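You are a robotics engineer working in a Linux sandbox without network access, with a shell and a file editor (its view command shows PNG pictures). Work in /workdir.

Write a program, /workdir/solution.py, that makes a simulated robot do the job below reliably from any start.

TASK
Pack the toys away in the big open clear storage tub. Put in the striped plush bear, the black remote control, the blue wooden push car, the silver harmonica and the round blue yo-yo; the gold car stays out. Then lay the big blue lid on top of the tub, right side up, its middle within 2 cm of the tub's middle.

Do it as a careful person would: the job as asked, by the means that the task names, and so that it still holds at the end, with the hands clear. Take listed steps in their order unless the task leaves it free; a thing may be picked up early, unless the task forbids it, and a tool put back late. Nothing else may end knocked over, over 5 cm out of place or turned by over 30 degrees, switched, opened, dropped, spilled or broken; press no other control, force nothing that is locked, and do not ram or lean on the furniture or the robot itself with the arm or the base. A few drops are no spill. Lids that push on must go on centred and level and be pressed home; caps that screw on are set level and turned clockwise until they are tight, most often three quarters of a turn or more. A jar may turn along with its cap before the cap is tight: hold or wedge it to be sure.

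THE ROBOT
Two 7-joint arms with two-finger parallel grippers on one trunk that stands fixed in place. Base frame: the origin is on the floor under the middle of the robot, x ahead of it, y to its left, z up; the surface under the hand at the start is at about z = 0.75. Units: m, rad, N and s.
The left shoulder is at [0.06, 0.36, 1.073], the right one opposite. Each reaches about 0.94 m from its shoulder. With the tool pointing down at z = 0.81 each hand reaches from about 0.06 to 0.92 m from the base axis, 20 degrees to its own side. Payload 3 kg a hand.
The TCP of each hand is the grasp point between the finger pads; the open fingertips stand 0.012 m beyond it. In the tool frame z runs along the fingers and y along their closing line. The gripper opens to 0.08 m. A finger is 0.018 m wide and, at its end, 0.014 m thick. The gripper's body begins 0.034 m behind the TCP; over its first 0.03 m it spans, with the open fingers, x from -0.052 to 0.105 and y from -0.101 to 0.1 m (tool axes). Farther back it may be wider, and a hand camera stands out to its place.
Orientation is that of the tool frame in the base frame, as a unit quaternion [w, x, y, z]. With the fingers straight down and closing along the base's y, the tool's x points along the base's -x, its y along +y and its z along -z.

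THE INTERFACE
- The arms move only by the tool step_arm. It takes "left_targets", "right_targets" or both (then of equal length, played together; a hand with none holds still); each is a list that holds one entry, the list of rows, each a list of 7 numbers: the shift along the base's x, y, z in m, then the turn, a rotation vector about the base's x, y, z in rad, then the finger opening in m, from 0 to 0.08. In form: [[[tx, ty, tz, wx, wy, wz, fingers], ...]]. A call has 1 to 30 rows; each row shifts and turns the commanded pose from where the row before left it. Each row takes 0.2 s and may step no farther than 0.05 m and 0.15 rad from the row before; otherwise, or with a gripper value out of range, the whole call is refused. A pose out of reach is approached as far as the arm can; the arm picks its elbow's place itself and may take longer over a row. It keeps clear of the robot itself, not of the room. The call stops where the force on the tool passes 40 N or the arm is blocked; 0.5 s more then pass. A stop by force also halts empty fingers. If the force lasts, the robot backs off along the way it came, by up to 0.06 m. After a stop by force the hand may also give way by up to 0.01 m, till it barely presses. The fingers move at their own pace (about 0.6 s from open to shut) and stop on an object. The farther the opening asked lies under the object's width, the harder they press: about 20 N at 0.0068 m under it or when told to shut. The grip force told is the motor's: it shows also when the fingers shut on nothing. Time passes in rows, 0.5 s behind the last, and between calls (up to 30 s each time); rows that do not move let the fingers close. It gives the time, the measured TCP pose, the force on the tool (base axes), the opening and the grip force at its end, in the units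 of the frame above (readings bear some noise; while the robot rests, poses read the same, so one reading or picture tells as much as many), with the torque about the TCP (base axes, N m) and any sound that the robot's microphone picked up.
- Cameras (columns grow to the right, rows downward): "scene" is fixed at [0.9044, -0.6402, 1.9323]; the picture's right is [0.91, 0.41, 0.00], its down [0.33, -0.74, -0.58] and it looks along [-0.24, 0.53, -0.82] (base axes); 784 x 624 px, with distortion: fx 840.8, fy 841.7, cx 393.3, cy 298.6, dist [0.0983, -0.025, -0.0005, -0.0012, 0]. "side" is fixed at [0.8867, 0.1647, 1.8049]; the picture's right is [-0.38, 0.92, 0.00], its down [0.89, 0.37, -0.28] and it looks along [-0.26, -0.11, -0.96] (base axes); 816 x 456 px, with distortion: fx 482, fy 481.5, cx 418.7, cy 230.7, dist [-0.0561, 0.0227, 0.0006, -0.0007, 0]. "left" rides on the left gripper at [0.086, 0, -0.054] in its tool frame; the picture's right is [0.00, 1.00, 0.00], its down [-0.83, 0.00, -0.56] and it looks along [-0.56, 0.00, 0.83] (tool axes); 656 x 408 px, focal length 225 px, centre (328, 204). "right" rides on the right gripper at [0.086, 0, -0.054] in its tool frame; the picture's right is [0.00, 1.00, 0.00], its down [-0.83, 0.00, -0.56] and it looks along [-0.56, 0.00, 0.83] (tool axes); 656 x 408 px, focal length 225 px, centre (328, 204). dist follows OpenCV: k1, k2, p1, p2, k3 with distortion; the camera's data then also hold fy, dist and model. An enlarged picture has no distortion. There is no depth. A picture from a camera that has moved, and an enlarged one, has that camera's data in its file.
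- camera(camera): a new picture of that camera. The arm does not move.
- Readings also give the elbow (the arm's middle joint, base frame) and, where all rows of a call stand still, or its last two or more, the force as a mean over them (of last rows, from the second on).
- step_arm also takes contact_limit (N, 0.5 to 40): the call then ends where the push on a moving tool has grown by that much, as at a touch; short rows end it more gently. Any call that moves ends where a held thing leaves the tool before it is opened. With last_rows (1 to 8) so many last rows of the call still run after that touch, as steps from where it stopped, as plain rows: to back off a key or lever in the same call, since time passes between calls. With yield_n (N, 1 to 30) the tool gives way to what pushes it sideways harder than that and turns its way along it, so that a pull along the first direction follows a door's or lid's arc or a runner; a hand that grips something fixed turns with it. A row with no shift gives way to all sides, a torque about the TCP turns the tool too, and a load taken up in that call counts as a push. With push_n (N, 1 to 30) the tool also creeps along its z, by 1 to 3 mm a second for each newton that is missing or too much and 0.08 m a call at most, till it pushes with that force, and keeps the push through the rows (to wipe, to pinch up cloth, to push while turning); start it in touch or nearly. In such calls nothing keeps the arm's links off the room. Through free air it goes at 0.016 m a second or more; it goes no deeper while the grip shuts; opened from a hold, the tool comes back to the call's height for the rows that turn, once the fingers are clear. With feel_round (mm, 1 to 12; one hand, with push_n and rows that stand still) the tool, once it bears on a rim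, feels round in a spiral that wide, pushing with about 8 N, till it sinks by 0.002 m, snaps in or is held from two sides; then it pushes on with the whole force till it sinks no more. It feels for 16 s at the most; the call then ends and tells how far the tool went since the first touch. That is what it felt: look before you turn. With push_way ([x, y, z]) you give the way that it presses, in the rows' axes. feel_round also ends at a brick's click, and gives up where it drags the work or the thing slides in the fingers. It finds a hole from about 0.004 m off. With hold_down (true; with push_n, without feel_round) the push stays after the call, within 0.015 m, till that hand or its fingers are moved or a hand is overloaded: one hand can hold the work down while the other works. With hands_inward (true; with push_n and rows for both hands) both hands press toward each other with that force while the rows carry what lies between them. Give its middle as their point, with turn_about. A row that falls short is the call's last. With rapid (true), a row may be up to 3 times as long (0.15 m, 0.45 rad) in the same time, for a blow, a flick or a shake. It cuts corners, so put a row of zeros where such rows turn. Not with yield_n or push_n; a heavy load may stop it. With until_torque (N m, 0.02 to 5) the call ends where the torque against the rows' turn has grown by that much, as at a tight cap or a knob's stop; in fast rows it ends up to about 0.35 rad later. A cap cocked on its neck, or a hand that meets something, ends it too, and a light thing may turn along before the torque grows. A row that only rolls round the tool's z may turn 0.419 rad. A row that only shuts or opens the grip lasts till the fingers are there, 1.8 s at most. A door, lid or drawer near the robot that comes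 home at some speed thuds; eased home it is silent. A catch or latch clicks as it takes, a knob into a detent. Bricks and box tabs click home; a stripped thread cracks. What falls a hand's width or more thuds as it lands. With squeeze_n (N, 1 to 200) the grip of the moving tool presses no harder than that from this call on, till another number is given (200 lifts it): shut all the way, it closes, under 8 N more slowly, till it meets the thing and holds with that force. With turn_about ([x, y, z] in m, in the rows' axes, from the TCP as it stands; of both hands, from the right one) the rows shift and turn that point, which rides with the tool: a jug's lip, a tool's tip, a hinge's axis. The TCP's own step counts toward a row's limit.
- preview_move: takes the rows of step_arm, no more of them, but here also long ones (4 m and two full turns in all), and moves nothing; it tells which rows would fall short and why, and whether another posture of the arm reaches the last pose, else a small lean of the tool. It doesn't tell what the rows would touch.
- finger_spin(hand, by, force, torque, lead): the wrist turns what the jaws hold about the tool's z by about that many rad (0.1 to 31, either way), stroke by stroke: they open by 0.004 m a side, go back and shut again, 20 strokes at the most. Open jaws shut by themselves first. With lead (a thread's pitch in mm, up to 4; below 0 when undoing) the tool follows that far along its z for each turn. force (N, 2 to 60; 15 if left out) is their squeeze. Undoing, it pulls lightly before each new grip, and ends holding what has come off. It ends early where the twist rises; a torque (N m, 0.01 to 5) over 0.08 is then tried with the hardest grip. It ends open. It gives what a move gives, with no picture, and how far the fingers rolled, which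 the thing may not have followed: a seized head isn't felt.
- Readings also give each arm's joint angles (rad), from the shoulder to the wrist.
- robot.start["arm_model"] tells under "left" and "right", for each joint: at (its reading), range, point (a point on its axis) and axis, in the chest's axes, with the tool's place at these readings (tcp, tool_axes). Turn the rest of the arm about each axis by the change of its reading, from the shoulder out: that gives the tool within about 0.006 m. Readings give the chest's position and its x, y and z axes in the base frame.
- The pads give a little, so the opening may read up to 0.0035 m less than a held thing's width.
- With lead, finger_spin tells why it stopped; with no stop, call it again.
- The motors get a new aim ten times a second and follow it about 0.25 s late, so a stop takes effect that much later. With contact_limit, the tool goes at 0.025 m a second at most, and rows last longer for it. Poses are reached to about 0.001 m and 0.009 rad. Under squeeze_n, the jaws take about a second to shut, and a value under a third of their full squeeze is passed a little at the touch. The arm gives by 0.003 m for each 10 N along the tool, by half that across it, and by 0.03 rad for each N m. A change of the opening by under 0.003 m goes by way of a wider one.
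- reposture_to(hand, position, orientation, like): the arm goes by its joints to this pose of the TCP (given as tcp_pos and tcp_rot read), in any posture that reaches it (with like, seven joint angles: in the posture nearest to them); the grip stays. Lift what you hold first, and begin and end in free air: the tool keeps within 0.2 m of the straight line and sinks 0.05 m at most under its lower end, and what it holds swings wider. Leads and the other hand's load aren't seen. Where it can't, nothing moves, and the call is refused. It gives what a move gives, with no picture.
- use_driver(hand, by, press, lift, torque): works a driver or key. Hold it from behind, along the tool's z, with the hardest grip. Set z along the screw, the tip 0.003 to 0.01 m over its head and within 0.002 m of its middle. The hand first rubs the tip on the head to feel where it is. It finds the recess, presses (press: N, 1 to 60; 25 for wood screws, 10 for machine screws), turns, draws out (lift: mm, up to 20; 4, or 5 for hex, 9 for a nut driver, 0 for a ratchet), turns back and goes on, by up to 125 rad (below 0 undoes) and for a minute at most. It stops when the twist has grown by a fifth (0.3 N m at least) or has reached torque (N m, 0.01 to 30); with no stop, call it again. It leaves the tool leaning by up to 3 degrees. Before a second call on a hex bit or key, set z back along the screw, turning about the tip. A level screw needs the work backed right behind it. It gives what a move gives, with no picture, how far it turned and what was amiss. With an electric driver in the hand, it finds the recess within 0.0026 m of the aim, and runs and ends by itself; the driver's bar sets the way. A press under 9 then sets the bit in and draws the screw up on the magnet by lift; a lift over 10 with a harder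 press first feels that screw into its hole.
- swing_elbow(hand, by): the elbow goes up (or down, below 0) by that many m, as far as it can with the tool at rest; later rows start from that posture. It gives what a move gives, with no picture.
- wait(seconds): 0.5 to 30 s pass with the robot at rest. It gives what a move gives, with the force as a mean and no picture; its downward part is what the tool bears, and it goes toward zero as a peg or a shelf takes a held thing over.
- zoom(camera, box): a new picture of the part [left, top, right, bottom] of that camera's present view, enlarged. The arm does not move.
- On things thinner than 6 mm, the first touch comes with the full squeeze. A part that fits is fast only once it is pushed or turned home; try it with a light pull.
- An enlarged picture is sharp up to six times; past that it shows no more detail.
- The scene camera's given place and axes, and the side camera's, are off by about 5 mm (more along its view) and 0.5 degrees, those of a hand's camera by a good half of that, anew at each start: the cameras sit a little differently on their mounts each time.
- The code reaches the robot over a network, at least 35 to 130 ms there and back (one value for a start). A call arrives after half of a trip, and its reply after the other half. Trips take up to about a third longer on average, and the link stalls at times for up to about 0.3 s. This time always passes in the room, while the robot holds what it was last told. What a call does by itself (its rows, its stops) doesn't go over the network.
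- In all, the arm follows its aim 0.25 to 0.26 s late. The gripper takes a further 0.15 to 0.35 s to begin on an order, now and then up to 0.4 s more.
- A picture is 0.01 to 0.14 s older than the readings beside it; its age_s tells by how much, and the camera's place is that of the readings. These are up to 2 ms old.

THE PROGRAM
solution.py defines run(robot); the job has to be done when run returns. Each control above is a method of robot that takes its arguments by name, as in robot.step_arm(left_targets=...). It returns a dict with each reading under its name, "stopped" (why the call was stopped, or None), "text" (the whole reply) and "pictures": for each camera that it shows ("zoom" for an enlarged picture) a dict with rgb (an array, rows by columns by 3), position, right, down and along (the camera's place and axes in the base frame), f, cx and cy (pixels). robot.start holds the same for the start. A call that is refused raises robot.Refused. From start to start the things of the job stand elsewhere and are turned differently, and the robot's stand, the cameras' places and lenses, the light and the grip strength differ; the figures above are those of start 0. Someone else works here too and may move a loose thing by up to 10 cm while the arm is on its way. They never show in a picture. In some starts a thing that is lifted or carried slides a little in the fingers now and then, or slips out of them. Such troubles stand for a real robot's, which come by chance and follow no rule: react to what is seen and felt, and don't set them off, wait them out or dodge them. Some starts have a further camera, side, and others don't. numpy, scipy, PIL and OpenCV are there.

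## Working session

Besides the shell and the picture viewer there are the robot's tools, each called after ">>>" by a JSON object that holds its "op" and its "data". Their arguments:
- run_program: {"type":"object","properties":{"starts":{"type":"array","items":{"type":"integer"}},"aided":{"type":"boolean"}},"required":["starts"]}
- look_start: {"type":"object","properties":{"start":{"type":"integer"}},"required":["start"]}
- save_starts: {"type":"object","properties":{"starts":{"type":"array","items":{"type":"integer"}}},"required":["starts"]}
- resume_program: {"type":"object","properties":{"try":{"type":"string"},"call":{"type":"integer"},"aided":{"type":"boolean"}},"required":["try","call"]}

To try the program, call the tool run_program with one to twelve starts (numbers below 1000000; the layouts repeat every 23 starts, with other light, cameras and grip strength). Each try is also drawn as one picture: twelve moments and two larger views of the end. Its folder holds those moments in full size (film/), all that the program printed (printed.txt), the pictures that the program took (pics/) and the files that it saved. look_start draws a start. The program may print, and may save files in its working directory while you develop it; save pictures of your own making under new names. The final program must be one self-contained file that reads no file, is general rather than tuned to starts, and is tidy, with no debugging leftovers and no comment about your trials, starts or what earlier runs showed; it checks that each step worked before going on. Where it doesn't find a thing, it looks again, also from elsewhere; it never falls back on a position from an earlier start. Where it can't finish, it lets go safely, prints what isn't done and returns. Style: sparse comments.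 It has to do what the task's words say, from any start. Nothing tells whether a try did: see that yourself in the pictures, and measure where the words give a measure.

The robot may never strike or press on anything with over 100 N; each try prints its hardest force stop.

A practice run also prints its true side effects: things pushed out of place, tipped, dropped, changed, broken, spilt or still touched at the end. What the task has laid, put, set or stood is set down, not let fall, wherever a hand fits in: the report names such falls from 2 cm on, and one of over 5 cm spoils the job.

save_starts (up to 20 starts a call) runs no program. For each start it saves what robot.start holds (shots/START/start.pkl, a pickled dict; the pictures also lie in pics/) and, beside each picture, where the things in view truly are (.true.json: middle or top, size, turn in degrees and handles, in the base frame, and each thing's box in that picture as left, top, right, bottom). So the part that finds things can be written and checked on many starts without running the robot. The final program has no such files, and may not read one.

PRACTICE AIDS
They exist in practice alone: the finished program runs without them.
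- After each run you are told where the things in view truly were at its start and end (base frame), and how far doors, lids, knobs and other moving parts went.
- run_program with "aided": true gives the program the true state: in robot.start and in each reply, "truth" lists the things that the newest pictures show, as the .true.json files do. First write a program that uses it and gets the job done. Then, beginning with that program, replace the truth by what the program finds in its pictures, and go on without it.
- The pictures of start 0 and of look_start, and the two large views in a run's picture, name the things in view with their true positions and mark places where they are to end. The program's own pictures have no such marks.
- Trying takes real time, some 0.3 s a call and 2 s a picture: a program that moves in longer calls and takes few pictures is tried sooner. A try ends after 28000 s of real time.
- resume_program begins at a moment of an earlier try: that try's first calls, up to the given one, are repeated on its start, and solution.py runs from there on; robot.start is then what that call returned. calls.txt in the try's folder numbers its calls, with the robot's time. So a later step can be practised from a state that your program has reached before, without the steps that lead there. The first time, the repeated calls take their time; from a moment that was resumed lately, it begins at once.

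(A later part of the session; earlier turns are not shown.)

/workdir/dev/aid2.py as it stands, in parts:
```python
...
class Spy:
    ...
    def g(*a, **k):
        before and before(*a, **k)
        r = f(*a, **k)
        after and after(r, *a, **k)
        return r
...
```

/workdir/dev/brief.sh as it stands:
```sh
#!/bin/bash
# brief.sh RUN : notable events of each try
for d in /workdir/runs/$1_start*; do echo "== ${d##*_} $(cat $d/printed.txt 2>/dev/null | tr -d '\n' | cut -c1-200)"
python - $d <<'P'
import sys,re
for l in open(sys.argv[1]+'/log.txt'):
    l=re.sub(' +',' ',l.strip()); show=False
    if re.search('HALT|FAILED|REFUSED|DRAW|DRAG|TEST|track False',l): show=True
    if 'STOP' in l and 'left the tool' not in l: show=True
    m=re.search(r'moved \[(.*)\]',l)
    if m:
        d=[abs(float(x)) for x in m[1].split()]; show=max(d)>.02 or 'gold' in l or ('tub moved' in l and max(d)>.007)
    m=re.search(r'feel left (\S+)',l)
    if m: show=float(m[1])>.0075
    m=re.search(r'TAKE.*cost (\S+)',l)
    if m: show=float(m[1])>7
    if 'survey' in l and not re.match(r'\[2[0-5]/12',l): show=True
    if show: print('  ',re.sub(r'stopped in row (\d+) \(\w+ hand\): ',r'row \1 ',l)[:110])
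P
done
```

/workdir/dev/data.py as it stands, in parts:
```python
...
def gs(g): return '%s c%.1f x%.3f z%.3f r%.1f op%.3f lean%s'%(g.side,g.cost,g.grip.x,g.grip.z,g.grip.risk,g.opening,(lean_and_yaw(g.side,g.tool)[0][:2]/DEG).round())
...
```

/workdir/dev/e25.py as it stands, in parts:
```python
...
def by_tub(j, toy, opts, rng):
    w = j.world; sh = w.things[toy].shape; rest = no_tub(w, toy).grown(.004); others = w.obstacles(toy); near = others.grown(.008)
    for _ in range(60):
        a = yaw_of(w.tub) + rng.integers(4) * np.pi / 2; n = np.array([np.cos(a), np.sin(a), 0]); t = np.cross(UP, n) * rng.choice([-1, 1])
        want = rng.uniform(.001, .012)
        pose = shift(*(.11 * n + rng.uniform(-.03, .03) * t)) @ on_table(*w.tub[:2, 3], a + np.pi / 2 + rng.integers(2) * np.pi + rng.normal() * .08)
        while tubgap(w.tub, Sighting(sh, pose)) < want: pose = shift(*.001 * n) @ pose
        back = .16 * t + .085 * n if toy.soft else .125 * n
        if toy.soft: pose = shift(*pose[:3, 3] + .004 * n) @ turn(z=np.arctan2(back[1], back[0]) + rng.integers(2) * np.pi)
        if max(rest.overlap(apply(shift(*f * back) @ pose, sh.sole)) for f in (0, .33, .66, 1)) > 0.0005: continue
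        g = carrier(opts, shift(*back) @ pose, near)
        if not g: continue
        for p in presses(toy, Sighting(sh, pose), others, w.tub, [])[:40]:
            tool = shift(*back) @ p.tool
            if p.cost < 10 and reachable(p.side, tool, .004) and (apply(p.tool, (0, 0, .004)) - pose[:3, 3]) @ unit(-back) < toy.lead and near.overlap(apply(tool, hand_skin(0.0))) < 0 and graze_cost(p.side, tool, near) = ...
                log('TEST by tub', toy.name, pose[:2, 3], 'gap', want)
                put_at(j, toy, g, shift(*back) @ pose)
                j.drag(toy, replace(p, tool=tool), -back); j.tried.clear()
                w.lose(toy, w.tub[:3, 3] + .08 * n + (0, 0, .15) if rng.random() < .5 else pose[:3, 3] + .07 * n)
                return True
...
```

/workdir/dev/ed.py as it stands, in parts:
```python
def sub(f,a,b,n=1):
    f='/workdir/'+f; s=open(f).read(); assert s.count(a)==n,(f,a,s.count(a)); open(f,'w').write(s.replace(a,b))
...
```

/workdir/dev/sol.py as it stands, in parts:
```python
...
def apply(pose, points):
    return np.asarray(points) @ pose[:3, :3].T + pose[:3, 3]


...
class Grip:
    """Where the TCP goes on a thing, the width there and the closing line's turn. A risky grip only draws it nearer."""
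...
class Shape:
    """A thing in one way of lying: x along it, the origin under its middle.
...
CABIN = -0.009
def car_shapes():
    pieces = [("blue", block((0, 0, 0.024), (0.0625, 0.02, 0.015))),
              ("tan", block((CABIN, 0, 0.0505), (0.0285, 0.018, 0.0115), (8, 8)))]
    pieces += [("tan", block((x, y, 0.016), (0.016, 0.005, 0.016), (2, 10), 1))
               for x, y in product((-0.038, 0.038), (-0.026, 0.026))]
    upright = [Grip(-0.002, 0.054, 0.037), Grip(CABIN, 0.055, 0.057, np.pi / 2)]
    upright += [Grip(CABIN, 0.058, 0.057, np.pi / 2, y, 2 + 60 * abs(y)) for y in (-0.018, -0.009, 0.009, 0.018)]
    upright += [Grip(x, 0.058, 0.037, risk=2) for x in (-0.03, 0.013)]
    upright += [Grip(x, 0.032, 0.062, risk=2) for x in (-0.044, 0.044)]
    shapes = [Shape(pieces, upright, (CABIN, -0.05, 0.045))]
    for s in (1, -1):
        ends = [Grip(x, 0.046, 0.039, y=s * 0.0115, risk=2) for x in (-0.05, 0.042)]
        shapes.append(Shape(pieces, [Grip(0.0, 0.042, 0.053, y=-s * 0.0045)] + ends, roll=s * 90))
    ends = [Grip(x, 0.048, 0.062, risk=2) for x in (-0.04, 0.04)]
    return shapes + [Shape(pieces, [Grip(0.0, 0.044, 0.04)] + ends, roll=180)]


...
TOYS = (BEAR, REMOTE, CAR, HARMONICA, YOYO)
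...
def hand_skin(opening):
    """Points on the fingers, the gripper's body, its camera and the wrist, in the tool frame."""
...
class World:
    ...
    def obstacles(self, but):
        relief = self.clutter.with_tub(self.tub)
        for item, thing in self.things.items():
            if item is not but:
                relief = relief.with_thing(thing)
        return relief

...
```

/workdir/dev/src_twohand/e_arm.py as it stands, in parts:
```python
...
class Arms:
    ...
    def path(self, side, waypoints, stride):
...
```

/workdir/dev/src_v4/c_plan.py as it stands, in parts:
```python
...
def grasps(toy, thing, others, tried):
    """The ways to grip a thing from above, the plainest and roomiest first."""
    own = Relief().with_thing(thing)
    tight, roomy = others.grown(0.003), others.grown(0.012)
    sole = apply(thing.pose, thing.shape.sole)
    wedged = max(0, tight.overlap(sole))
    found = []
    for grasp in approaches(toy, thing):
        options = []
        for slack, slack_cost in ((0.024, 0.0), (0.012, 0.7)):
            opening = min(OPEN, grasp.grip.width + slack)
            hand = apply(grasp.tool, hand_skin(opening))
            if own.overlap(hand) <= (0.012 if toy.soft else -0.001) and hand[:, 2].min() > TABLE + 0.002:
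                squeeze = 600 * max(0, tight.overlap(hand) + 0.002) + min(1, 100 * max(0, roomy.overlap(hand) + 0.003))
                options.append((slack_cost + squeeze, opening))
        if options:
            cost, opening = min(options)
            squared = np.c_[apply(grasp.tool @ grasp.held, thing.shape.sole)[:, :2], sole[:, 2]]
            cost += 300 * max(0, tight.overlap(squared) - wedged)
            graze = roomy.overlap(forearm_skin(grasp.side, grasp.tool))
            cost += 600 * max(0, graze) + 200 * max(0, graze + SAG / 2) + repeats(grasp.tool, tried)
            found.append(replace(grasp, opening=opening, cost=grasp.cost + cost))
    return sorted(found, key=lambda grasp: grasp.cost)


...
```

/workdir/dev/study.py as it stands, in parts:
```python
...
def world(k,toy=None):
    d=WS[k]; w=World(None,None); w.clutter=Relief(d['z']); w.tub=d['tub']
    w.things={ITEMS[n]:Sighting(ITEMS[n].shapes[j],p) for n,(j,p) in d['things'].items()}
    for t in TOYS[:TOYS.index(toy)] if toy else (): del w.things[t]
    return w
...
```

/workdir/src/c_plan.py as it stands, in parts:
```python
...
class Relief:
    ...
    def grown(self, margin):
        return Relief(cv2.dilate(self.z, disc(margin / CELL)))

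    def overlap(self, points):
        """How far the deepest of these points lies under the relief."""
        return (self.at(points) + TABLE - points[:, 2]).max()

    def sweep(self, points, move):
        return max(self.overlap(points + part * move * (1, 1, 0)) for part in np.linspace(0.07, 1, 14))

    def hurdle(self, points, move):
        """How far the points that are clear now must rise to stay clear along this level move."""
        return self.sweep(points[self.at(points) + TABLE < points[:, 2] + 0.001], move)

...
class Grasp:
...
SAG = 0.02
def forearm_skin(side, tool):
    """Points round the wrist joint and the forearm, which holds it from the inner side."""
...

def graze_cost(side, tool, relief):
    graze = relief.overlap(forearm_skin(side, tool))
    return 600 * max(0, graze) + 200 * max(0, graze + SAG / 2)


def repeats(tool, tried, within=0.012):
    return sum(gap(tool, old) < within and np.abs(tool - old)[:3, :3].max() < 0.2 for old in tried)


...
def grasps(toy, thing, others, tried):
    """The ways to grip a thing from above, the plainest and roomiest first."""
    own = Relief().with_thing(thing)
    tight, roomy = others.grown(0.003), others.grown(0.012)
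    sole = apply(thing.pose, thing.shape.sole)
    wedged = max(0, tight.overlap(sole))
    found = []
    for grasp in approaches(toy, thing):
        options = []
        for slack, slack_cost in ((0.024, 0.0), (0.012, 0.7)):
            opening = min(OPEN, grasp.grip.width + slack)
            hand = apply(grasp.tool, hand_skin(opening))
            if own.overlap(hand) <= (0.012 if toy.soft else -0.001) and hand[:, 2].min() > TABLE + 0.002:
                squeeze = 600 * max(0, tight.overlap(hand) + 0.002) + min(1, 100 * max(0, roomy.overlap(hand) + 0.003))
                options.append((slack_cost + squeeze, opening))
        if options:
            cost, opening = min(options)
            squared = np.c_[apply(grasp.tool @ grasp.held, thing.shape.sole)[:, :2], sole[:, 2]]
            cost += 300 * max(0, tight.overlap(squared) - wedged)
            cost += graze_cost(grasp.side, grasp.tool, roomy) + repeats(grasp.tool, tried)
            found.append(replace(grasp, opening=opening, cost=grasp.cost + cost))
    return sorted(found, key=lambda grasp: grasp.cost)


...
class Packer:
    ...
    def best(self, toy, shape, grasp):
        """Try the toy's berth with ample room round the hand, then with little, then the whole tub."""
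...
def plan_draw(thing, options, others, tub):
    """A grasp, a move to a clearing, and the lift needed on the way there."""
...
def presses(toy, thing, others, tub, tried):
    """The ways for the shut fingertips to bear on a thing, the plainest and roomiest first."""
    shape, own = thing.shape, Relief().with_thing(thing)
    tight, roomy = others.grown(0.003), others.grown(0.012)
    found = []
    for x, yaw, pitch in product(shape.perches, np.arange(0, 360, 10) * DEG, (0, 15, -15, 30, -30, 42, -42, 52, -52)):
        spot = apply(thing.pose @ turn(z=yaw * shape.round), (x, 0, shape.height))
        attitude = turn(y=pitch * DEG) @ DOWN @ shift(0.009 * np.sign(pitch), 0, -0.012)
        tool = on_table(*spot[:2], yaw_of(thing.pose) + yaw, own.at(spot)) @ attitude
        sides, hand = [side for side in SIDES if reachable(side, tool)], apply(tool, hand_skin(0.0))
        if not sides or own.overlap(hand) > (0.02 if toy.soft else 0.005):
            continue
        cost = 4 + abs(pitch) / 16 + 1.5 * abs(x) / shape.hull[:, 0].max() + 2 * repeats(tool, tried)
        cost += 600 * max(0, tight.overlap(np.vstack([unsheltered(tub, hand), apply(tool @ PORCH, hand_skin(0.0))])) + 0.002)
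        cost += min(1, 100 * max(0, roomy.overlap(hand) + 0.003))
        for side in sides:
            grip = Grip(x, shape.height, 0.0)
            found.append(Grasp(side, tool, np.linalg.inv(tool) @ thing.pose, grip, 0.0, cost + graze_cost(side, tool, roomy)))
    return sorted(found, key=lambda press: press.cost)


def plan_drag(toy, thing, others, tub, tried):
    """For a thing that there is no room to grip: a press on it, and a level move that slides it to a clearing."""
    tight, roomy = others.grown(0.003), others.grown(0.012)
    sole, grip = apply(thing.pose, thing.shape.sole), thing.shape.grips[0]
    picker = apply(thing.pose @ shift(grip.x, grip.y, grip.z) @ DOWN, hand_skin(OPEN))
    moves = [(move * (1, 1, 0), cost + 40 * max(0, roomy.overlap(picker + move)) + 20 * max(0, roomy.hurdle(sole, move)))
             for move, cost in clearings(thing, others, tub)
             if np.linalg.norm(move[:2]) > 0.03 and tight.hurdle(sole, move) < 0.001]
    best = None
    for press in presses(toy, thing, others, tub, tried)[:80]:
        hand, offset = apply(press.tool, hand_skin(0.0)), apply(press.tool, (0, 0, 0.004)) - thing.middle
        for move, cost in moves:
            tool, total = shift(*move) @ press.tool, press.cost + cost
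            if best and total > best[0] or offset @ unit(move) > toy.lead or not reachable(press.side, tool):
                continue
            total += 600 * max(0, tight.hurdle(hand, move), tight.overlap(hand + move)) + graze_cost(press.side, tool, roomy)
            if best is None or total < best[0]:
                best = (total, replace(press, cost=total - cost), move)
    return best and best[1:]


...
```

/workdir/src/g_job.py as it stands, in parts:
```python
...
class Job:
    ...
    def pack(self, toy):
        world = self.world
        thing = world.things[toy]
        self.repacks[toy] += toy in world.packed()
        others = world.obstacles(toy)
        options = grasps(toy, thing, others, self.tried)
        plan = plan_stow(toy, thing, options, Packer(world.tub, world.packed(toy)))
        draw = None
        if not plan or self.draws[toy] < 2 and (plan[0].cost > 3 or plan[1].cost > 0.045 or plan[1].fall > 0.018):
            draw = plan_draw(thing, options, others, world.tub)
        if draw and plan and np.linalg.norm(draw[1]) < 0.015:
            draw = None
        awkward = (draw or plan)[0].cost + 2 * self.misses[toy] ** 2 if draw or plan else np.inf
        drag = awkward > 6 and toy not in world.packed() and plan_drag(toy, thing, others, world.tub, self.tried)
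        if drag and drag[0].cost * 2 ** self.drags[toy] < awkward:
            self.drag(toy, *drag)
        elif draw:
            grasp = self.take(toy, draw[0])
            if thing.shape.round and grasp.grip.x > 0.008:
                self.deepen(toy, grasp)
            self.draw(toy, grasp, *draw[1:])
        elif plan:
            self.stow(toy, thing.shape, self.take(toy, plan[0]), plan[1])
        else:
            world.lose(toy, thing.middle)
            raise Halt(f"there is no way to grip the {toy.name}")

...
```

>>> {"op": "run_program", "data": {"starts": [346,351,85,249], "aided": true}}

```text
start 346: the program ran to its end; ended at 421 s after 179 calls; force stops 0; side effects: none; picture: runs/067_start346/film.png
truly, at the start (base frame, m): striped plush bear middle [0.607, -0.129, 0.78]; clear storage tub middle [0.524, 0.132, 0.804], turned -168.0 degrees; blue wooden push car middle [0.939, 0.319, 0.785], turned -37.0 degrees; black remote control middle [0.816, -0.159, 0.765], turned -94.0 degrees; yo-yo middle [0.902, 0.171, 0.768], turned -148.0 degrees; harmonica middle [0.723, 0.02, 0.76], turned 86.0 degrees; blue tub lid middle [0.378, -0.19, 0.757], turned -90.0 degrees; battery middle [0.61, 0.385, 0.761], turned 3.0 degrees; battery middle [0.61, 0.42, 0.761], turned 0.0 degrees; white battery tray middle [0.61, 0.42, 0.757], turned -90.0 degrees; battery middle [0.61, 0.455, 0.761], turned -3.0 degrees; kitchen scale tare button middle [0.779, 0.42, 0.769], slid to -0.0 (shut 0.0, open 0.002); sponge middle [0.6, 0.595, 0.766]; rear push car wheels middle [0.909, 0.342, 0.766], turned to 0.0 degrees (shut 0.0, open 360.0); plastic cup middle [0.725, 0.62, 0.8], turned -90.0 degrees; kitchen scale middle [0.865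, 0.475, 0.759], turned -90.0 degrees
truly, at the end (base frame, m): striped plush bear middle [0.458, 0.117, 0.785]; clear storage tub middle [0.523, 0.133, 0.804], turned -168.0 degrees; blue wooden push car middle [0.576, 0.147, 0.789], turned -78.0 degrees; black remote control middle [0.517, 0.164, 0.769], turned -79.0 degrees; yo-yo middle [0.517, 0.066, 0.772], turned -177.0 degrees; harmonica middle [0.515, 0.174, 0.795], turned 102.0 degrees; blue tub lid middle [0.523, 0.133, 0.857], turned -79.0 degrees; sponge middle [0.6, 0.595, 0.766]; plastic cup middle [0.725, 0.62, 0.8], turned -90.0 degrees; battery middle [0.61, 0.455, 0.761], turned -3.0 degrees; battery middle [0.61, 0.42, 0.761], turned 0.0 degrees; white battery tray middle [0.61, 0.42, 0.757], turned -90.0 degrees; small steel screwdriver middle [0.698, -0.535, 0.754], turned -149.0 degrees; rear axle middle [0.671, -0.432, 0.765], turned to -0.0 degrees (shut 0.0, open 360.0); right car door middle [0.729, -0.465, 0.779], turned to 0.0 degrees (shut 0.0, open 60.0); battery middle [0.61, 0.385, 0.761], turned 3.0 degrees
truly, parts that move: kitchen scale tare button slides from 0 (shut) to 2 (open) mm: -0 at the start, -0 to -0 on the way, -0 at the end; rear push car wheels turns from 0 (shut) to 360 (open) degrees: 0 at the start, -235.4 to 0.6 on the way, -162.5 at the end; rear axle turns from 0 (shut) to 360 (open) degrees: -0 at the start, -0 to -0 on the way, -0 at the end; left car door turns from 0 (shut) to 60 (open) degrees: 0 at the start, 0 to 0 on the way, 0 at the end; left front wheel turns from 0 (shut) to 360 (open) degrees: 0 at the start, 0 to 0 on the way, 0 at the end; black reverse key slides from 0 (shut) to 2 (open) mm: -0 at the start, -0 to -0 on the way, -0 at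 the end; right car door turns from 0 (shut) to 60 (open) degrees: 0 at the start, 0 to 0 on the way, 0 at the end; orange forward key slides from 0 (shut) to 2 (open) mm: -0 at the start, -0 to -0 on the way, -0 at the end

start 351: the program ran to its end; ended at 455 s after 197 calls; force stops 0; side effects: none; picture: runs/067_start351/film.png
truly, at the start (base frame, m): striped plush bear middle [0.601, -0.128, 0.78]; clear storage tub middle [0.47, 0.224, 0.804], turned -83.0 degrees; blue wooden push car middle [0.718, 0.311, 0.785], turned 81.0 degrees; black remote control middle [0.74, -0.226, 0.765], turned 79.0 degrees; yo-yo middle [0.867, 0.026, 0.768], turned -90.0 degrees; harmonica middle [0.713, 0.006, 0.76], turned 92.0 degrees; blue tub lid middle [0.337, -0.14, 0.757], turned -90.0 degrees; rear push car wheels middle [0.712, 0.273, 0.766], turned to 0.0 degrees (shut 0.0, open 360.0); battery middle [0.56, 0.435, 0.761], turned 3.0 degrees; left car door middle [0.687, -0.347, 0.779], turned to 0.0 degrees (shut 0.0, open 60.0); front push car wheels middle [0.724, 0.349, 0.766], turned to 0.0 degrees (shut 0.0, open 360.0); black reverse key middle [0.754, -0.231, 0.766], slid to -0.0 (shut 0.0, open 0.002); rear axle middle [0.63, -0.382, 0.765], turned to -0.0 degrees (shut 0.0, open 360.0); orange forward key middle [0.75, -0.261, 0.767], slid to -0.0 (shut 0.0, open 0.002); battery middle [0.56, 0.47, 0.761], turned 0.0 degrees; gold toy car middle [0.682, -0.381, 0.781], turned -89.0 degrees
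truly, at the end (base frame, m): striped plush bear middle [0.406, 0.221, 0.784]; clear storage tub middle [0.472, 0.226, 0.804], turned -83.0 degrees; blue wooden push car middle [0.524, 0.222, 0.789], turned -78.0 degrees; black remote control middle [0.478, 0.2, 0.769], turned 97.0 degrees; yo-yo middle [0.453, 0.29, 0.772], turned 155.0 degrees; harmonica middle [0.478, 0.182, 0.795], turned 97.0 degrees; blue tub lid middle [0.472, 0.226, 0.857], turned -83.0 degrees; sponge middle [0.55, 0.645, 0.766]; plastic cup middle [0.675, 0.67, 0.8], turned -90.0 degrees; battery middle [0.56, 0.505, 0.761], turned -3.0 degrees; battery middle [0.56, 0.47, 0.761], turned 0.0 degrees; white battery tray middle [0.56, 0.47, 0.757], turned -90.0 degrees; battery middle [0.56, 0.435, 0.761], turned 3.0 degrees; surface spray bottle trigger middle [0.844, 0.67, 0.93], turned to -0.0 degrees (shut 0.0, open 20.0); small steel screwdriver middle [0.657, -0.485, 0.754], turned -149.0 degrees; right car door middle [0.688, -0.414, 0.779], turned to 0.0 degrees (shut 0.0, open 60.0)
truly, parts that move: rear push car wheels turns from 0 (shut) to 360 (open) degrees: 0 at the start, -6.4 to 1 on the way, 1 at the end; left car door turns from 0 (shut) to 60 (open) degrees: 0 at the start, 0 to 0 on the way, 0 at the end; front push car wheels turns from 0 (shut) to 360 (open) degrees: 0 at the start, -3.8 to 6.7 on the way, 6.7 at the end; black reverse key slides from 0 (shut) to 2 (open) mm: -0 at the start, -0 to -0 on the way, -0 at the end; rear axle turns from 0 (shut) to 360 (open) degrees: -0 at the start, -0 to -0 on the way, -0 at the end; orange forward key slides from 0 (shut) to 2 (open) mm: -0 at the start, -0 to -0 on the way, -0 at the end; right car door turns from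 0 (shut) to 60 (open) degrees: 0 at the start, 0 to 0 on the way, 0 at the end; left front wheel turns from 0 (shut) to 360 (open) degrees: 0 at the start, 0 to 0 on the way, 0 at the end

start 85: the program ran to its end; ended at 489 s after 199 calls; force stops 0; side effects: spare was pushed out of place; toy tub was pushed out of place; cell tray was pushed out of place; picture: runs/067_start85/film.png
truly, at the start (base frame, m): striped plush bear middle [0.587, -0.162, 0.78]; clear storage tub middle [0.556, 0.192, 0.804], turned 172.0 degrees; blue wooden push car middle [0.773, 0.149, 0.785], turned 87.0 degrees; black remote control middle [0.756, -0.26, 0.765], turned -6.0 degrees; yo-yo middle [0.896, 0.031, 0.768], turned 78.0 degrees; harmonica middle [0.768, -0.097, 0.76], turned 129.0 degrees; blue tub lid middle [0.37, -0.23, 0.757], turned -90.0 degrees; orange forward key middle [0.722, -0.272, 0.767], slid to -0.0 (shut 0.0, open 0.002); left car door middle [0.72, -0.437, 0.779], turned to 0.0 degrees (shut 0.0, open 60.0); black reverse key middle [0.753, -0.274, 0.766], slid to -0.0 (shut 0.0, open 0.002); rear axle middle [0.663, -0.471, 0.765], turned to -0.0 degrees (shut 0.0, open 360.0); gold toy car middle [0.715, -0.47, 0.781], turned -89.0 degrees; battery middle [0.56, 0.385, 0.761], turned 3.0 degrees; right car door middle [0.721, -0.504, 0.779], turned to 0.0 degrees (shut 0.0, open 60.0); left front wheel middle [0.767, -0.433, 0.765], turned to 0.0 degrees (shut 0.0, open 360.0); rear push car wheels middle [0.771, 0.111, 0.766], turned to 0.0 degrees (shut 0.0, open 360.0)
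truly, at the end (base frame, m): striped plush bear middle [0.42, 0.339, 0.785]; clear storage tub middle [0.488, 0.339, 0.804], turned -179.0 degrees; blue wooden push car middle [0.545, 0.34, 0.789], turned 96.0 degrees; black remote control middle [0.493, 0.368, 0.769], turned -89.0 degrees; yo-yo middle [0.485, 0.268, 0.772], turned -14.0 degrees; harmonica middle [0.493, 0.376, 0.795], turned 89.0 degrees; blue tub lid middle [0.489, 0.34, 0.857], turned -89.0 degrees; sponge middle [0.551, 0.598, 0.766]; plastic cup middle [0.675, 0.62, 0.8], turned -90.0 degrees; battery middle [0.564, 0.529, 0.761], turned -17.0 degrees; battery middle [0.555, 0.494, 0.761], turned -14.0 degrees; white battery tray middle [0.556, 0.498, 0.757], turned -104.0 degrees; battery middle [0.547, 0.461, 0.761], turned -11.0 degrees; surface spray bottle trigger middle [0.844, 0.62, 0.93], turned to -0.0 degrees (shut 0.0, open 20.0); rear axle middle [0.663, -0.471, 0.765], turned to -0.0 degrees (shut 0.0, open 360.0); right car door middle [0.721, -0.504, 0.779], turned to 0.0 degrees (shut 0.0, open 60.0)
truly, parts that move: orange forward key slides from 0 (shut) to 2 (open) mm: -0 at the start, -0 to -0 on the way, -0 at the end; left car door turns from 0 (shut) to 60 (open) degrees: 0 at the start, 0 to 0 on the way, 0 at the end; black reverse key slides from 0 (shut) to 2 (open) mm: -0 at the start, -0 to -0 on the way, -0 at the end; rear axle turns from 0 (shut) to 360 (open) degrees: -0 at the start, -0 to -0 on the way, -0 at the end; right car door turns from 0 (shut) to 60 (open) degrees: 0 at the start, 0 to 0 on the way, 0 at the end; left front wheel turns from 0 (shut) to 360 (open) degrees: 0 at the start, 0 to 0 on the way, 0 at the end; rear push car wheels turns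 from 0 (shut) to 360 (open) degrees: 0 at the start, -50.9 to 0 on the way, -40.7 at the end; front push car wheels turns from 0 (shut) to 360 (open) degrees: 0 at the start, -46.4 to 0 on the way, -41.1 at the end

start 249: the program ran to its end; ended at 443 s after 184 calls; force stops 0; side effects: none; picture: runs/067_start249/film.png
truly, at the start (base frame, m): striped plush bear middle [0.609, -0.276, 0.78]; clear storage tub middle [0.454, 0.13, 0.804], turned -90.0 degrees; blue wooden push car middle [0.626, 0.071, 0.785], turned -108.0 degrees; black remote control middle [0.743, -0.233, 0.765], turned -60.0 degrees; yo-yo middle [0.855, -0.012, 0.768], turned 80.0 degrees; harmonica middle [0.622, -0.091, 0.76], turned 54.0 degrees; blue tub lid middle [0.334, -0.19, 0.757], turned -90.0 degrees; rear push car wheels middle [0.638, 0.107, 0.766], turned to 0.0 degrees (shut 0.0, open 360.0); front push car wheels middle [0.614, 0.035, 0.766], turned to 0.0 degrees (shut 0.0, open 360.0); battery middle [0.56, 0.385, 0.761], turned 3.0 degrees; left car door middle [0.685, -0.398, 0.779], turned to 0.0 degrees (shut 0.0, open 60.0); orange forward key middle [0.712, -0.213, 0.767], slid to -0.0 (shut 0.0, open 0.002); black reverse key middle [0.73, -0.238, 0.766], slid to -0.0 (shut 0.0, open 0.002); gold toy car middle [0.68, -0.431, 0.781], turned -89.0 degrees; rear axle middle [0.628, -0.432, 0.765], turned to -0.0 degrees (shut 0.0, open 360.0); battery middle [0.56, 0.42, 0.761], turned 0.0 degrees
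truly, at the end (base frame, m): striped plush bear middle [0.46, 0.064, 0.785]; clear storage tub middle [0.454, 0.13, 0.804], turned -90.0 degrees; blue wooden push car middle [0.453, 0.189, 0.789], turned -179.0 degrees; black remote control middle [0.489, 0.138, 0.769], turned -179.0 degrees; yo-yo middle [0.395, 0.115, 0.772], turned -63.0 degrees; harmonica middle [0.489, 0.136, 0.795], turned 2.0 degrees; blue tub lid middle [0.454, 0.13, 0.857], turned -91.0 degrees; sponge middle [0.55, 0.595, 0.766]; plastic cup middle [0.675, 0.62, 0.8], turned -90.0 degrees; battery middle [0.56, 0.455, 0.761], turned -3.0 degrees; surface spray bottle trigger middle [0.844, 0.62, 0.93], turned to -0.0 degrees (shut 0.0, open 20.0); small steel screwdriver middle [0.655, -0.535, 0.754], turned -149.0 degrees; battery middle [0.56, 0.42, 0.761], turned 0.0 degrees; right car door middle [0.686, -0.465, 0.779], turned to 0.0 degrees (shut 0.0, open 60.0); white battery tray middle [0.56, 0.42, 0.757], turned -90.0 degrees; rear axle middle [0.628, -0.432, 0.765], turned to -0.0 degrees (shut 0.0, open 360.0)
truly, parts that move: rear push car wheels turns from 0 (shut) to 360 (open) degrees: 0 at the start, -1430.2 to 0.5 on the way, -1427.8 at the end; front push car wheels turns from 0 (shut) to 360 (open) degrees: 0 at the start, 0 to 41.7 on the way, 41.7 at the end; left car door turns from 0 (shut) to 60 (open) degrees: 0 at the start, 0 to 0 on the way, 0 at the end; orange forward key slides from 0 (shut) to 2 (open) mm: -0 at the start, -0 to -0 on the way, -0 at the end; black reverse key slides from 0 (shut) to 2 (open) mm: -0 at the start, -0 to -0 on the way, -0 at the end; rear axle turns from 0 (shut) to 360 (open) degrees: -0 at the start, -0 to -0 on the way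, -0 at the end; left front wheel turns from 0 (shut) to 360 (open) degrees: 0 at the start, 0 to 0 on the way, 0 at the end; clear pencil case lid turns from 0 (shut) to 110 (open) degrees: 134.7 at the start, 134.7 to 134.7 on the way, 134.7 at the end
```

```bash
cd /workdir && cp dev/v4.py solution.py; dev/brief.sh 067; awk '/TAKE harmonica/,/cpu/' runs/067_start85/log.txt | sed 's/  */ /g' | cut -c1-170 | tail -60
```

```text
== start249 
   [101/32] HALT row 11 the held thing left the tool; the commanded pose is now the measured
   [168/49] track False tub e[0 1] y0
   [170/50] track False tub e[0 1] y0
   [173/51] feel left 0.013
   [176/52] track False tub e[0 1] y0
== start346 
   [69/24] DRAG push car left cost 6.091 x -0.009 at [0.935 0.324 0.827] lean [-13. -27.] [-0.111 -0.029 0. ]
   [74/24] feel left 0.015
   [75/24] t 188 blue wooden push car moved [-0.083 0. 0.012] tilt 36
   [76/24] t 189 blue wooden push car moved [ 0.047 -0.013 -0.012] tilt 0
== start351 
   [82/27] HALT row 18 the held thing left the tool; the commanded pose is now the measured
   [141/43] DRAW [-0.048 0.184 0. ] 0.002
   [185/56] track False tub e[-1 1] y0
== start85 
   [52/20] t 124 black remote control moved [-0.009 -0.022 0.001] tilt 0
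   [53/20] t 129 black remote control moved [-0.022 -0.051 0. ] tilt 0
   [58/22] HALT the remote control is not where it was
   [136/41] DRAG yo-yo left cost 10.952 x 0.019 at [0.878 0.027 0.8 ] lean [ 9. -41.] [-0.067 0.129 0. ]
   [142/41] feel left 0.017
   [143/41] t 355 clear storage tub moved [-0.048 0.097 0. ] tilt 0
   [144/41] t 358 clear storage tub moved [-0.014 0.045 0.001] tilt 1
   [156/45] track False tub e[ 68 -148] y-8
[111/36] TAKE harmonica right cost 0.000 grip (0.000 0.000 0) lean [ 0. -0.]
[114/36] reposture right [-0.483 -0.089 0. 2.155 0. 1.076 -0.483] [-0.442 -0.091 -0.042 2.155 -0.002 1.077 -0.482]
[116/37] recheck harm e[-2 -1 0] y2 t0/0 s0.85 drift 0.002
[119/38] recheck harm e[-3 0 0] y1 t0/0 s0.80 drift 0.002
[120/38] width 0.028
[120/38] stow fall 0.002 cost 0.018 rest 0.039
[122/39] track True tub e[0 0] y0
[126/39] t 302 harmonica moved [ 0. -0.002 -0.006] tilt 2
[130/39] reposture left [-0.481 -0.083 0. 2.142 0. 1.085 -0.481] [-0.449 -0.084 -0.033 2.143 -0.002 1.086 -0.48 ]
[134/40] reposture left [0.409 0.445 0. 1.592 0. 1.557 0.105] [0.391 0.443 0.026 1.595 0.035 1.555 0.087]
[136/41] inspect tub e[0 0] y0 bear e[-1 -2 0] y0 t3/None s0.59 cont e[ 0 -1 4] y-1 t2/0 s0.54 car e[ 1 0 -3] y-1 t2/0 s0.84 harm e[-1 1 1] y-1 t2/2 s0.67
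[136/41] DRAG yo-yo left cost 10.952 x 0.019 at [0.878 0.027 0.8 ] lean [ 9. -41.] [-0.067 0.129 0. ]
[142/41] feel left 0.017
[143/41] t 355 clear storage tub moved [-0.048 0.097 0. ] tilt 0
[144/41] t 358 clear storage tub moved [-0.014 0.045 0.001] tilt 1
[145/41] t 360 clear storage tub moved [-0.006 0.006 -0.001] tilt 0
[152/43] find yo-y e[0 0 0] y0 t0/0 s0.87
[156/45] track False tub e[ 68 -148] y-8
[156/45] inspect tub e[-1 0] y0 bear e[-1 -1 0] y1 t3/None s0.59 cont e[-1 1 4] y-1 t2/0 s0.54 car e[-1 1 0] y0 t2/0 s0.81 harm e[-3 3 1] y-0 t2/2 s0.67
[156/45] TAKE yo-yo left cost 1.500 grip (0.000 0.000 0) lean [-10. -22.]
[159/46] recheck yo-y e[0 1 0] y0 t0/0 s0.89 drift 0.007
[162/47] recheck yo-y e[0 1 0] y0 t0/0 s0.89 drift 0.006
[163/47] width 0.053
[163/47] stow fall 0.018 cost 0.038 rest 0.004
[166/48] track True tub e[-1 0] y0
[171/48] t 429 yo-yo moved [ 0.002 -0.002 -0.017] tilt 0
[176/50] inspect tub e[1 1] y-0 bear e[ 0 -2 0] y2 t3/None s0.56 cont e[-1 1 4] y-0 t2/0 s0.54 car e[ 1 1 -4] y-0 t2/0 s0.84 harm e[-1 -2 5] y-1 t0/2 s0.53 yo-y e[ 0 -1 -
[176/50] TAKE lid left cost -0.226 grip (0.000 0.000 0.000) lean [ 0. -0.]
[178/51] recheck lid e[-1 0 0] y-1 t0/0 s0.95 drift 0.005
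[181/52] recheck lid e[-1 0 0] y-1 t0/0 s0.96 drift 0.001
[182/52] width 0.016
[185/53] held lid e[ 0 1 -1] y-0 t5/3 s0.85
[185/53] track True tub e[1 1] y-0
[187/54] held lid e[1 1 0] y-1 t1/2 s0.81
[187/54] track True tub e[1 1] y-0
[189/55] held lid e[0 1 0] y-1 t0/2 s0.84
[189/55] track True tub e[1 1] y-0
[190/55] feel left 0.006
[191/55] t 472 blue tub lid moved [ 0.001 0.002 -0.004] tilt 0
[198/58] inspect tub e[1 1] y0 bear e[ 0 -2 0] y2 t3/None s0.56 cont e[-1 2 4] y0 t2/0 s0.54 car e[ 1 2 -4] y0 t2/0 s0.84 harm e[-1 -2 5] y-0 t0/2 s0.53 yo-y e[ 1 0 -1] y
[199/58] cpu 39.365
```

```bash
cd /workdir && python3 - <<'E'
import sys; sys.path.insert(0,'dev')
from ed import *
sub('src/b_models.py',"Shape(pieces, upright, (CABIN, -0.05, 0.045))","Shape(pieces, upright, (-0.053, 0.045))")
sub('src/c_plan.py','''def graze_cost(side, tool, relief):
    graze = relief.overlap(forearm_skin(side, tool))
    return 600 * max(0, graze) + 200 * max(0, graze + SAG / 2)


''','')
sub('src/c_plan.py','''            cost += graze_cost(grasp.side, grasp.tool, roomy) + repeats(grasp.tool, tried)
''','''            graze = roomy.overlap(forearm_skin(grasp.side, grasp.tool))
            cost += 600 * max(0, graze) + 200 * max(0, graze + SAG / 2) + repeats(grasp.tool, tried)
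''')
sub('src/c_plan.py','''            grip = Grip(x, shape.height, 0.0)
            found.append(Grasp(side, tool, np.linalg.inv(tool) @ thing.pose, grip, 0.0, cost + graze_cost(side, tool, roomy)))
''','''            if roomy.overlap(forearm_skin(side, tool)) < -2 * SAG:
                found.append(Grasp(side, tool, np.linalg.inv(tool) @ thing.pose, Grip(x, shape.height, 0.0), 0.0, cost))
''')
sub('src/c_plan.py','''            total += 600 * max(0, tight.hurdle(hand, move), tight.overlap(hand + move)) + graze_cost(press.side, tool, roomy)
            if best is None or total < best[0]:
''','''            total += 600 * max(0, tight.hurdle(hand, move), tight.overlap(hand + move))
            forearm = np.vstack([forearm_skin(press.side, press.tool), forearm_skin(press.side, tool) - move])
            if (best is None or total < best[0]) and roomy.sweep(forearm, move) < -2 * SAG:
''')
E
diff <(sed -n '/^def grasps/,/^def release/p' src/c_plan.py) <(sed -n '/^def grasps/,/^def release/p' dev/src_v4/c_plan.py)
cat src/[a-z]_*.py > dev/sol.py; cd dev; sed -i 's/ and graze_cost(p.side, tool, near) == 0/ and near.overlap(forearm_skin(p.side, tool)) < -SAG and near.hurdle(apply(tool, hand_skin(0.0)), -back) < .001/' e25.py; cat > t_nom.py <<'E'
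from study import *
for k in range(int(sys.argv[1]),23,2):
    for toy in TOYS:
        w=world(k,toy); th=w.things[toy]; o=w.obstacles(toy); G=grasps(toy,th,o,[])
        if not G or G[0].cost>3.5:
            d=plan_draw(th,G,o,w.tub); g=d[0] if d else G[0]; dr=plan_drag(toy,th,o,w.tub,[])
            print(k,toy.name,gs(g),'clash %.3f'%o.grown(.003).overlap(apply(g.tool,hand_skin(g.opening))),'|',dr and (gs(dr[0]),dr[1][:2]),flush=True)
E
(python3 t_nom.py 0 > /tmp/n0 & python3 t_nom.py 1 > /tmp/n1; wait); cat /tmp/n0 /tmp/n1
```

```text
2 harmonica right c6.0 x-0.034 z0.018 r2.0 op0.052 lean[15.  6.] clash -0.004 | ('right c4.0 x0.000 z0.021 r0.0 op0.000 lean[ 0. -0.]', array([0.059, 0.001]))
4 remote control right c14.3 x0.046 z0.022 r2.0 op0.036 lean[ -4. -10.] clash 0.012 | ('right c5.5 x0.024 z0.031 r0.0 op0.000 lean[  0. -15.]', array([-0.118, -0.037]))
6 yo-yo left c4.0 x0.000 z0.029 r0.0 op0.079 lean[-31. -22.] clash -0.009 | ('left c5.9 x0.000 z0.036 r0.0 op0.000 lean[ -2. -30.]', array([-0.099,  0.024]))
10 push car left c6.1 x-0.009 z0.058 r3.1 op0.080 lean[ 11. -36.] clash -0.041 | ('left c7.0 x0.045 z0.062 r0.0 op0.000 lean[-16. -25.]', array([-0.071,  0.184]))
12 remote control right c6.0 x0.024 z0.022 r0.0 op0.036 lean[ -2. -11.] clash 0.001 | ('right c4.9 x0.000 z0.031 r0.0 op0.000 lean[ -7. -13.]', array([-0.091,  0.018]))
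16 yo-yo left c10.0 x0.016 z0.029 r6.5 op0.079 lean[-15. -31.] clash -0.014 | None
18 remote control right c12.3 x0.024 z0.022 r0.0 op0.036 lean[ 0. -0.] clash 0.016 | ('right c4.0 x0.000 z0.031 r0.0 op0.000 lean[ 0. -0.]', array([-0.043,  0.053]))
22 yo-yo right c18.8 x0.010 z0.029 r2.6 op0.079 lean[ -7. -42.] clash 0.015 | ('right c15.7 x0.000 z0.036 r0.0 op0.000 lean[-10. -51.]', array([-0.15 , -0.047]))
1 push car left c5.7 x-0.002 z0.054 r0.0 op0.061 lean[-13. -31.] clash -0.001 | ('left c36.5 x-0.053 z0.062 r0.0 op0.000 lean[-26. -33.]', array([-0.12 , -0.079]))
3 harmonica right c23.8 x0.000 z0.018 r0.0 op0.052 lean[24. -5.] clash 0.029 | ('right c4.9 x0.000 z0.021 r0.0 op0.000 lean[ -9. -12.]', array([-0.058, -0.005]))
3 yo-yo left c3.8 x0.000 z0.029 r0.0 op0.079 lean[-13. -32.] clash -0.014 | ('left c6.3 x0.008 z0.036 r0.0 op0.000 lean[ -6. -29.]', array([-0.12 , -0.063]))
7 harmonica left c5.1 x0.034 z0.018 r2.0 op0.052 lean[-15. -19.] clash -0.003 | None
11 harmonica left c3.6 x0.034 z0.018 r2.0 op0.052 lean[ -2. -16.] clash -0.004 | ('left c6.2 x0.042 z0.021 r0.0 op0.000 lean[ -2. -15.]', array([-0.1 , -0.04]))
15 push car left c4.9 x-0.009 z0.058 r2.5 op0.080 lean[-20. -32.] clash -0.038 | ('left c7.0 x0.045 z0.062 r0.0 op0.000 lean[-16. -25.]', array([-0.162, -0.166]))
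17 harmonica left c7.5 x0.034 z0.018 r2.0 op0.052 lean[-15. -26.] clash -0.003 | ('right c6.5 x0.022 z0.021 r0.0 op0.000 lean[ 22. -21.]', array([-0.113, -0.026]))
21 yo-yo right c4.5 x0.000 z0.029 r0.0 op0.079 lean[ -5. -46.] clash -0.008 | ('right c6.5 x0.008 z0.036 r0.0 op0.000 lean[  7. -29.]', array([-0.102, -0.044]))
```

```bash
cd /workdir && python3 - <<'E'
import sys; sys.path.insert(0,'dev')
from ed import *
sub('src/g_job.py',"drag = awkward > 6 and","drag = awkward > 8 and")
sub('src/g_job.py',"2 ** self.drags[toy] < awkward","2 ** (1 + self.drags[toy]) < awkward")
E
dev/build.sh; cp solution.py dev/v5.py; rm -rf dev/src_v5; cp -r src dev/src_v5; python3 -m pyflakes solution.py 2>&1 | head; python3 -c "import solution"; md5sum solution.py
```

```text
python3.13: No module named pyflakes
44b8c9b1f3ed76089a873759f2a6fb8a  solution.py
```

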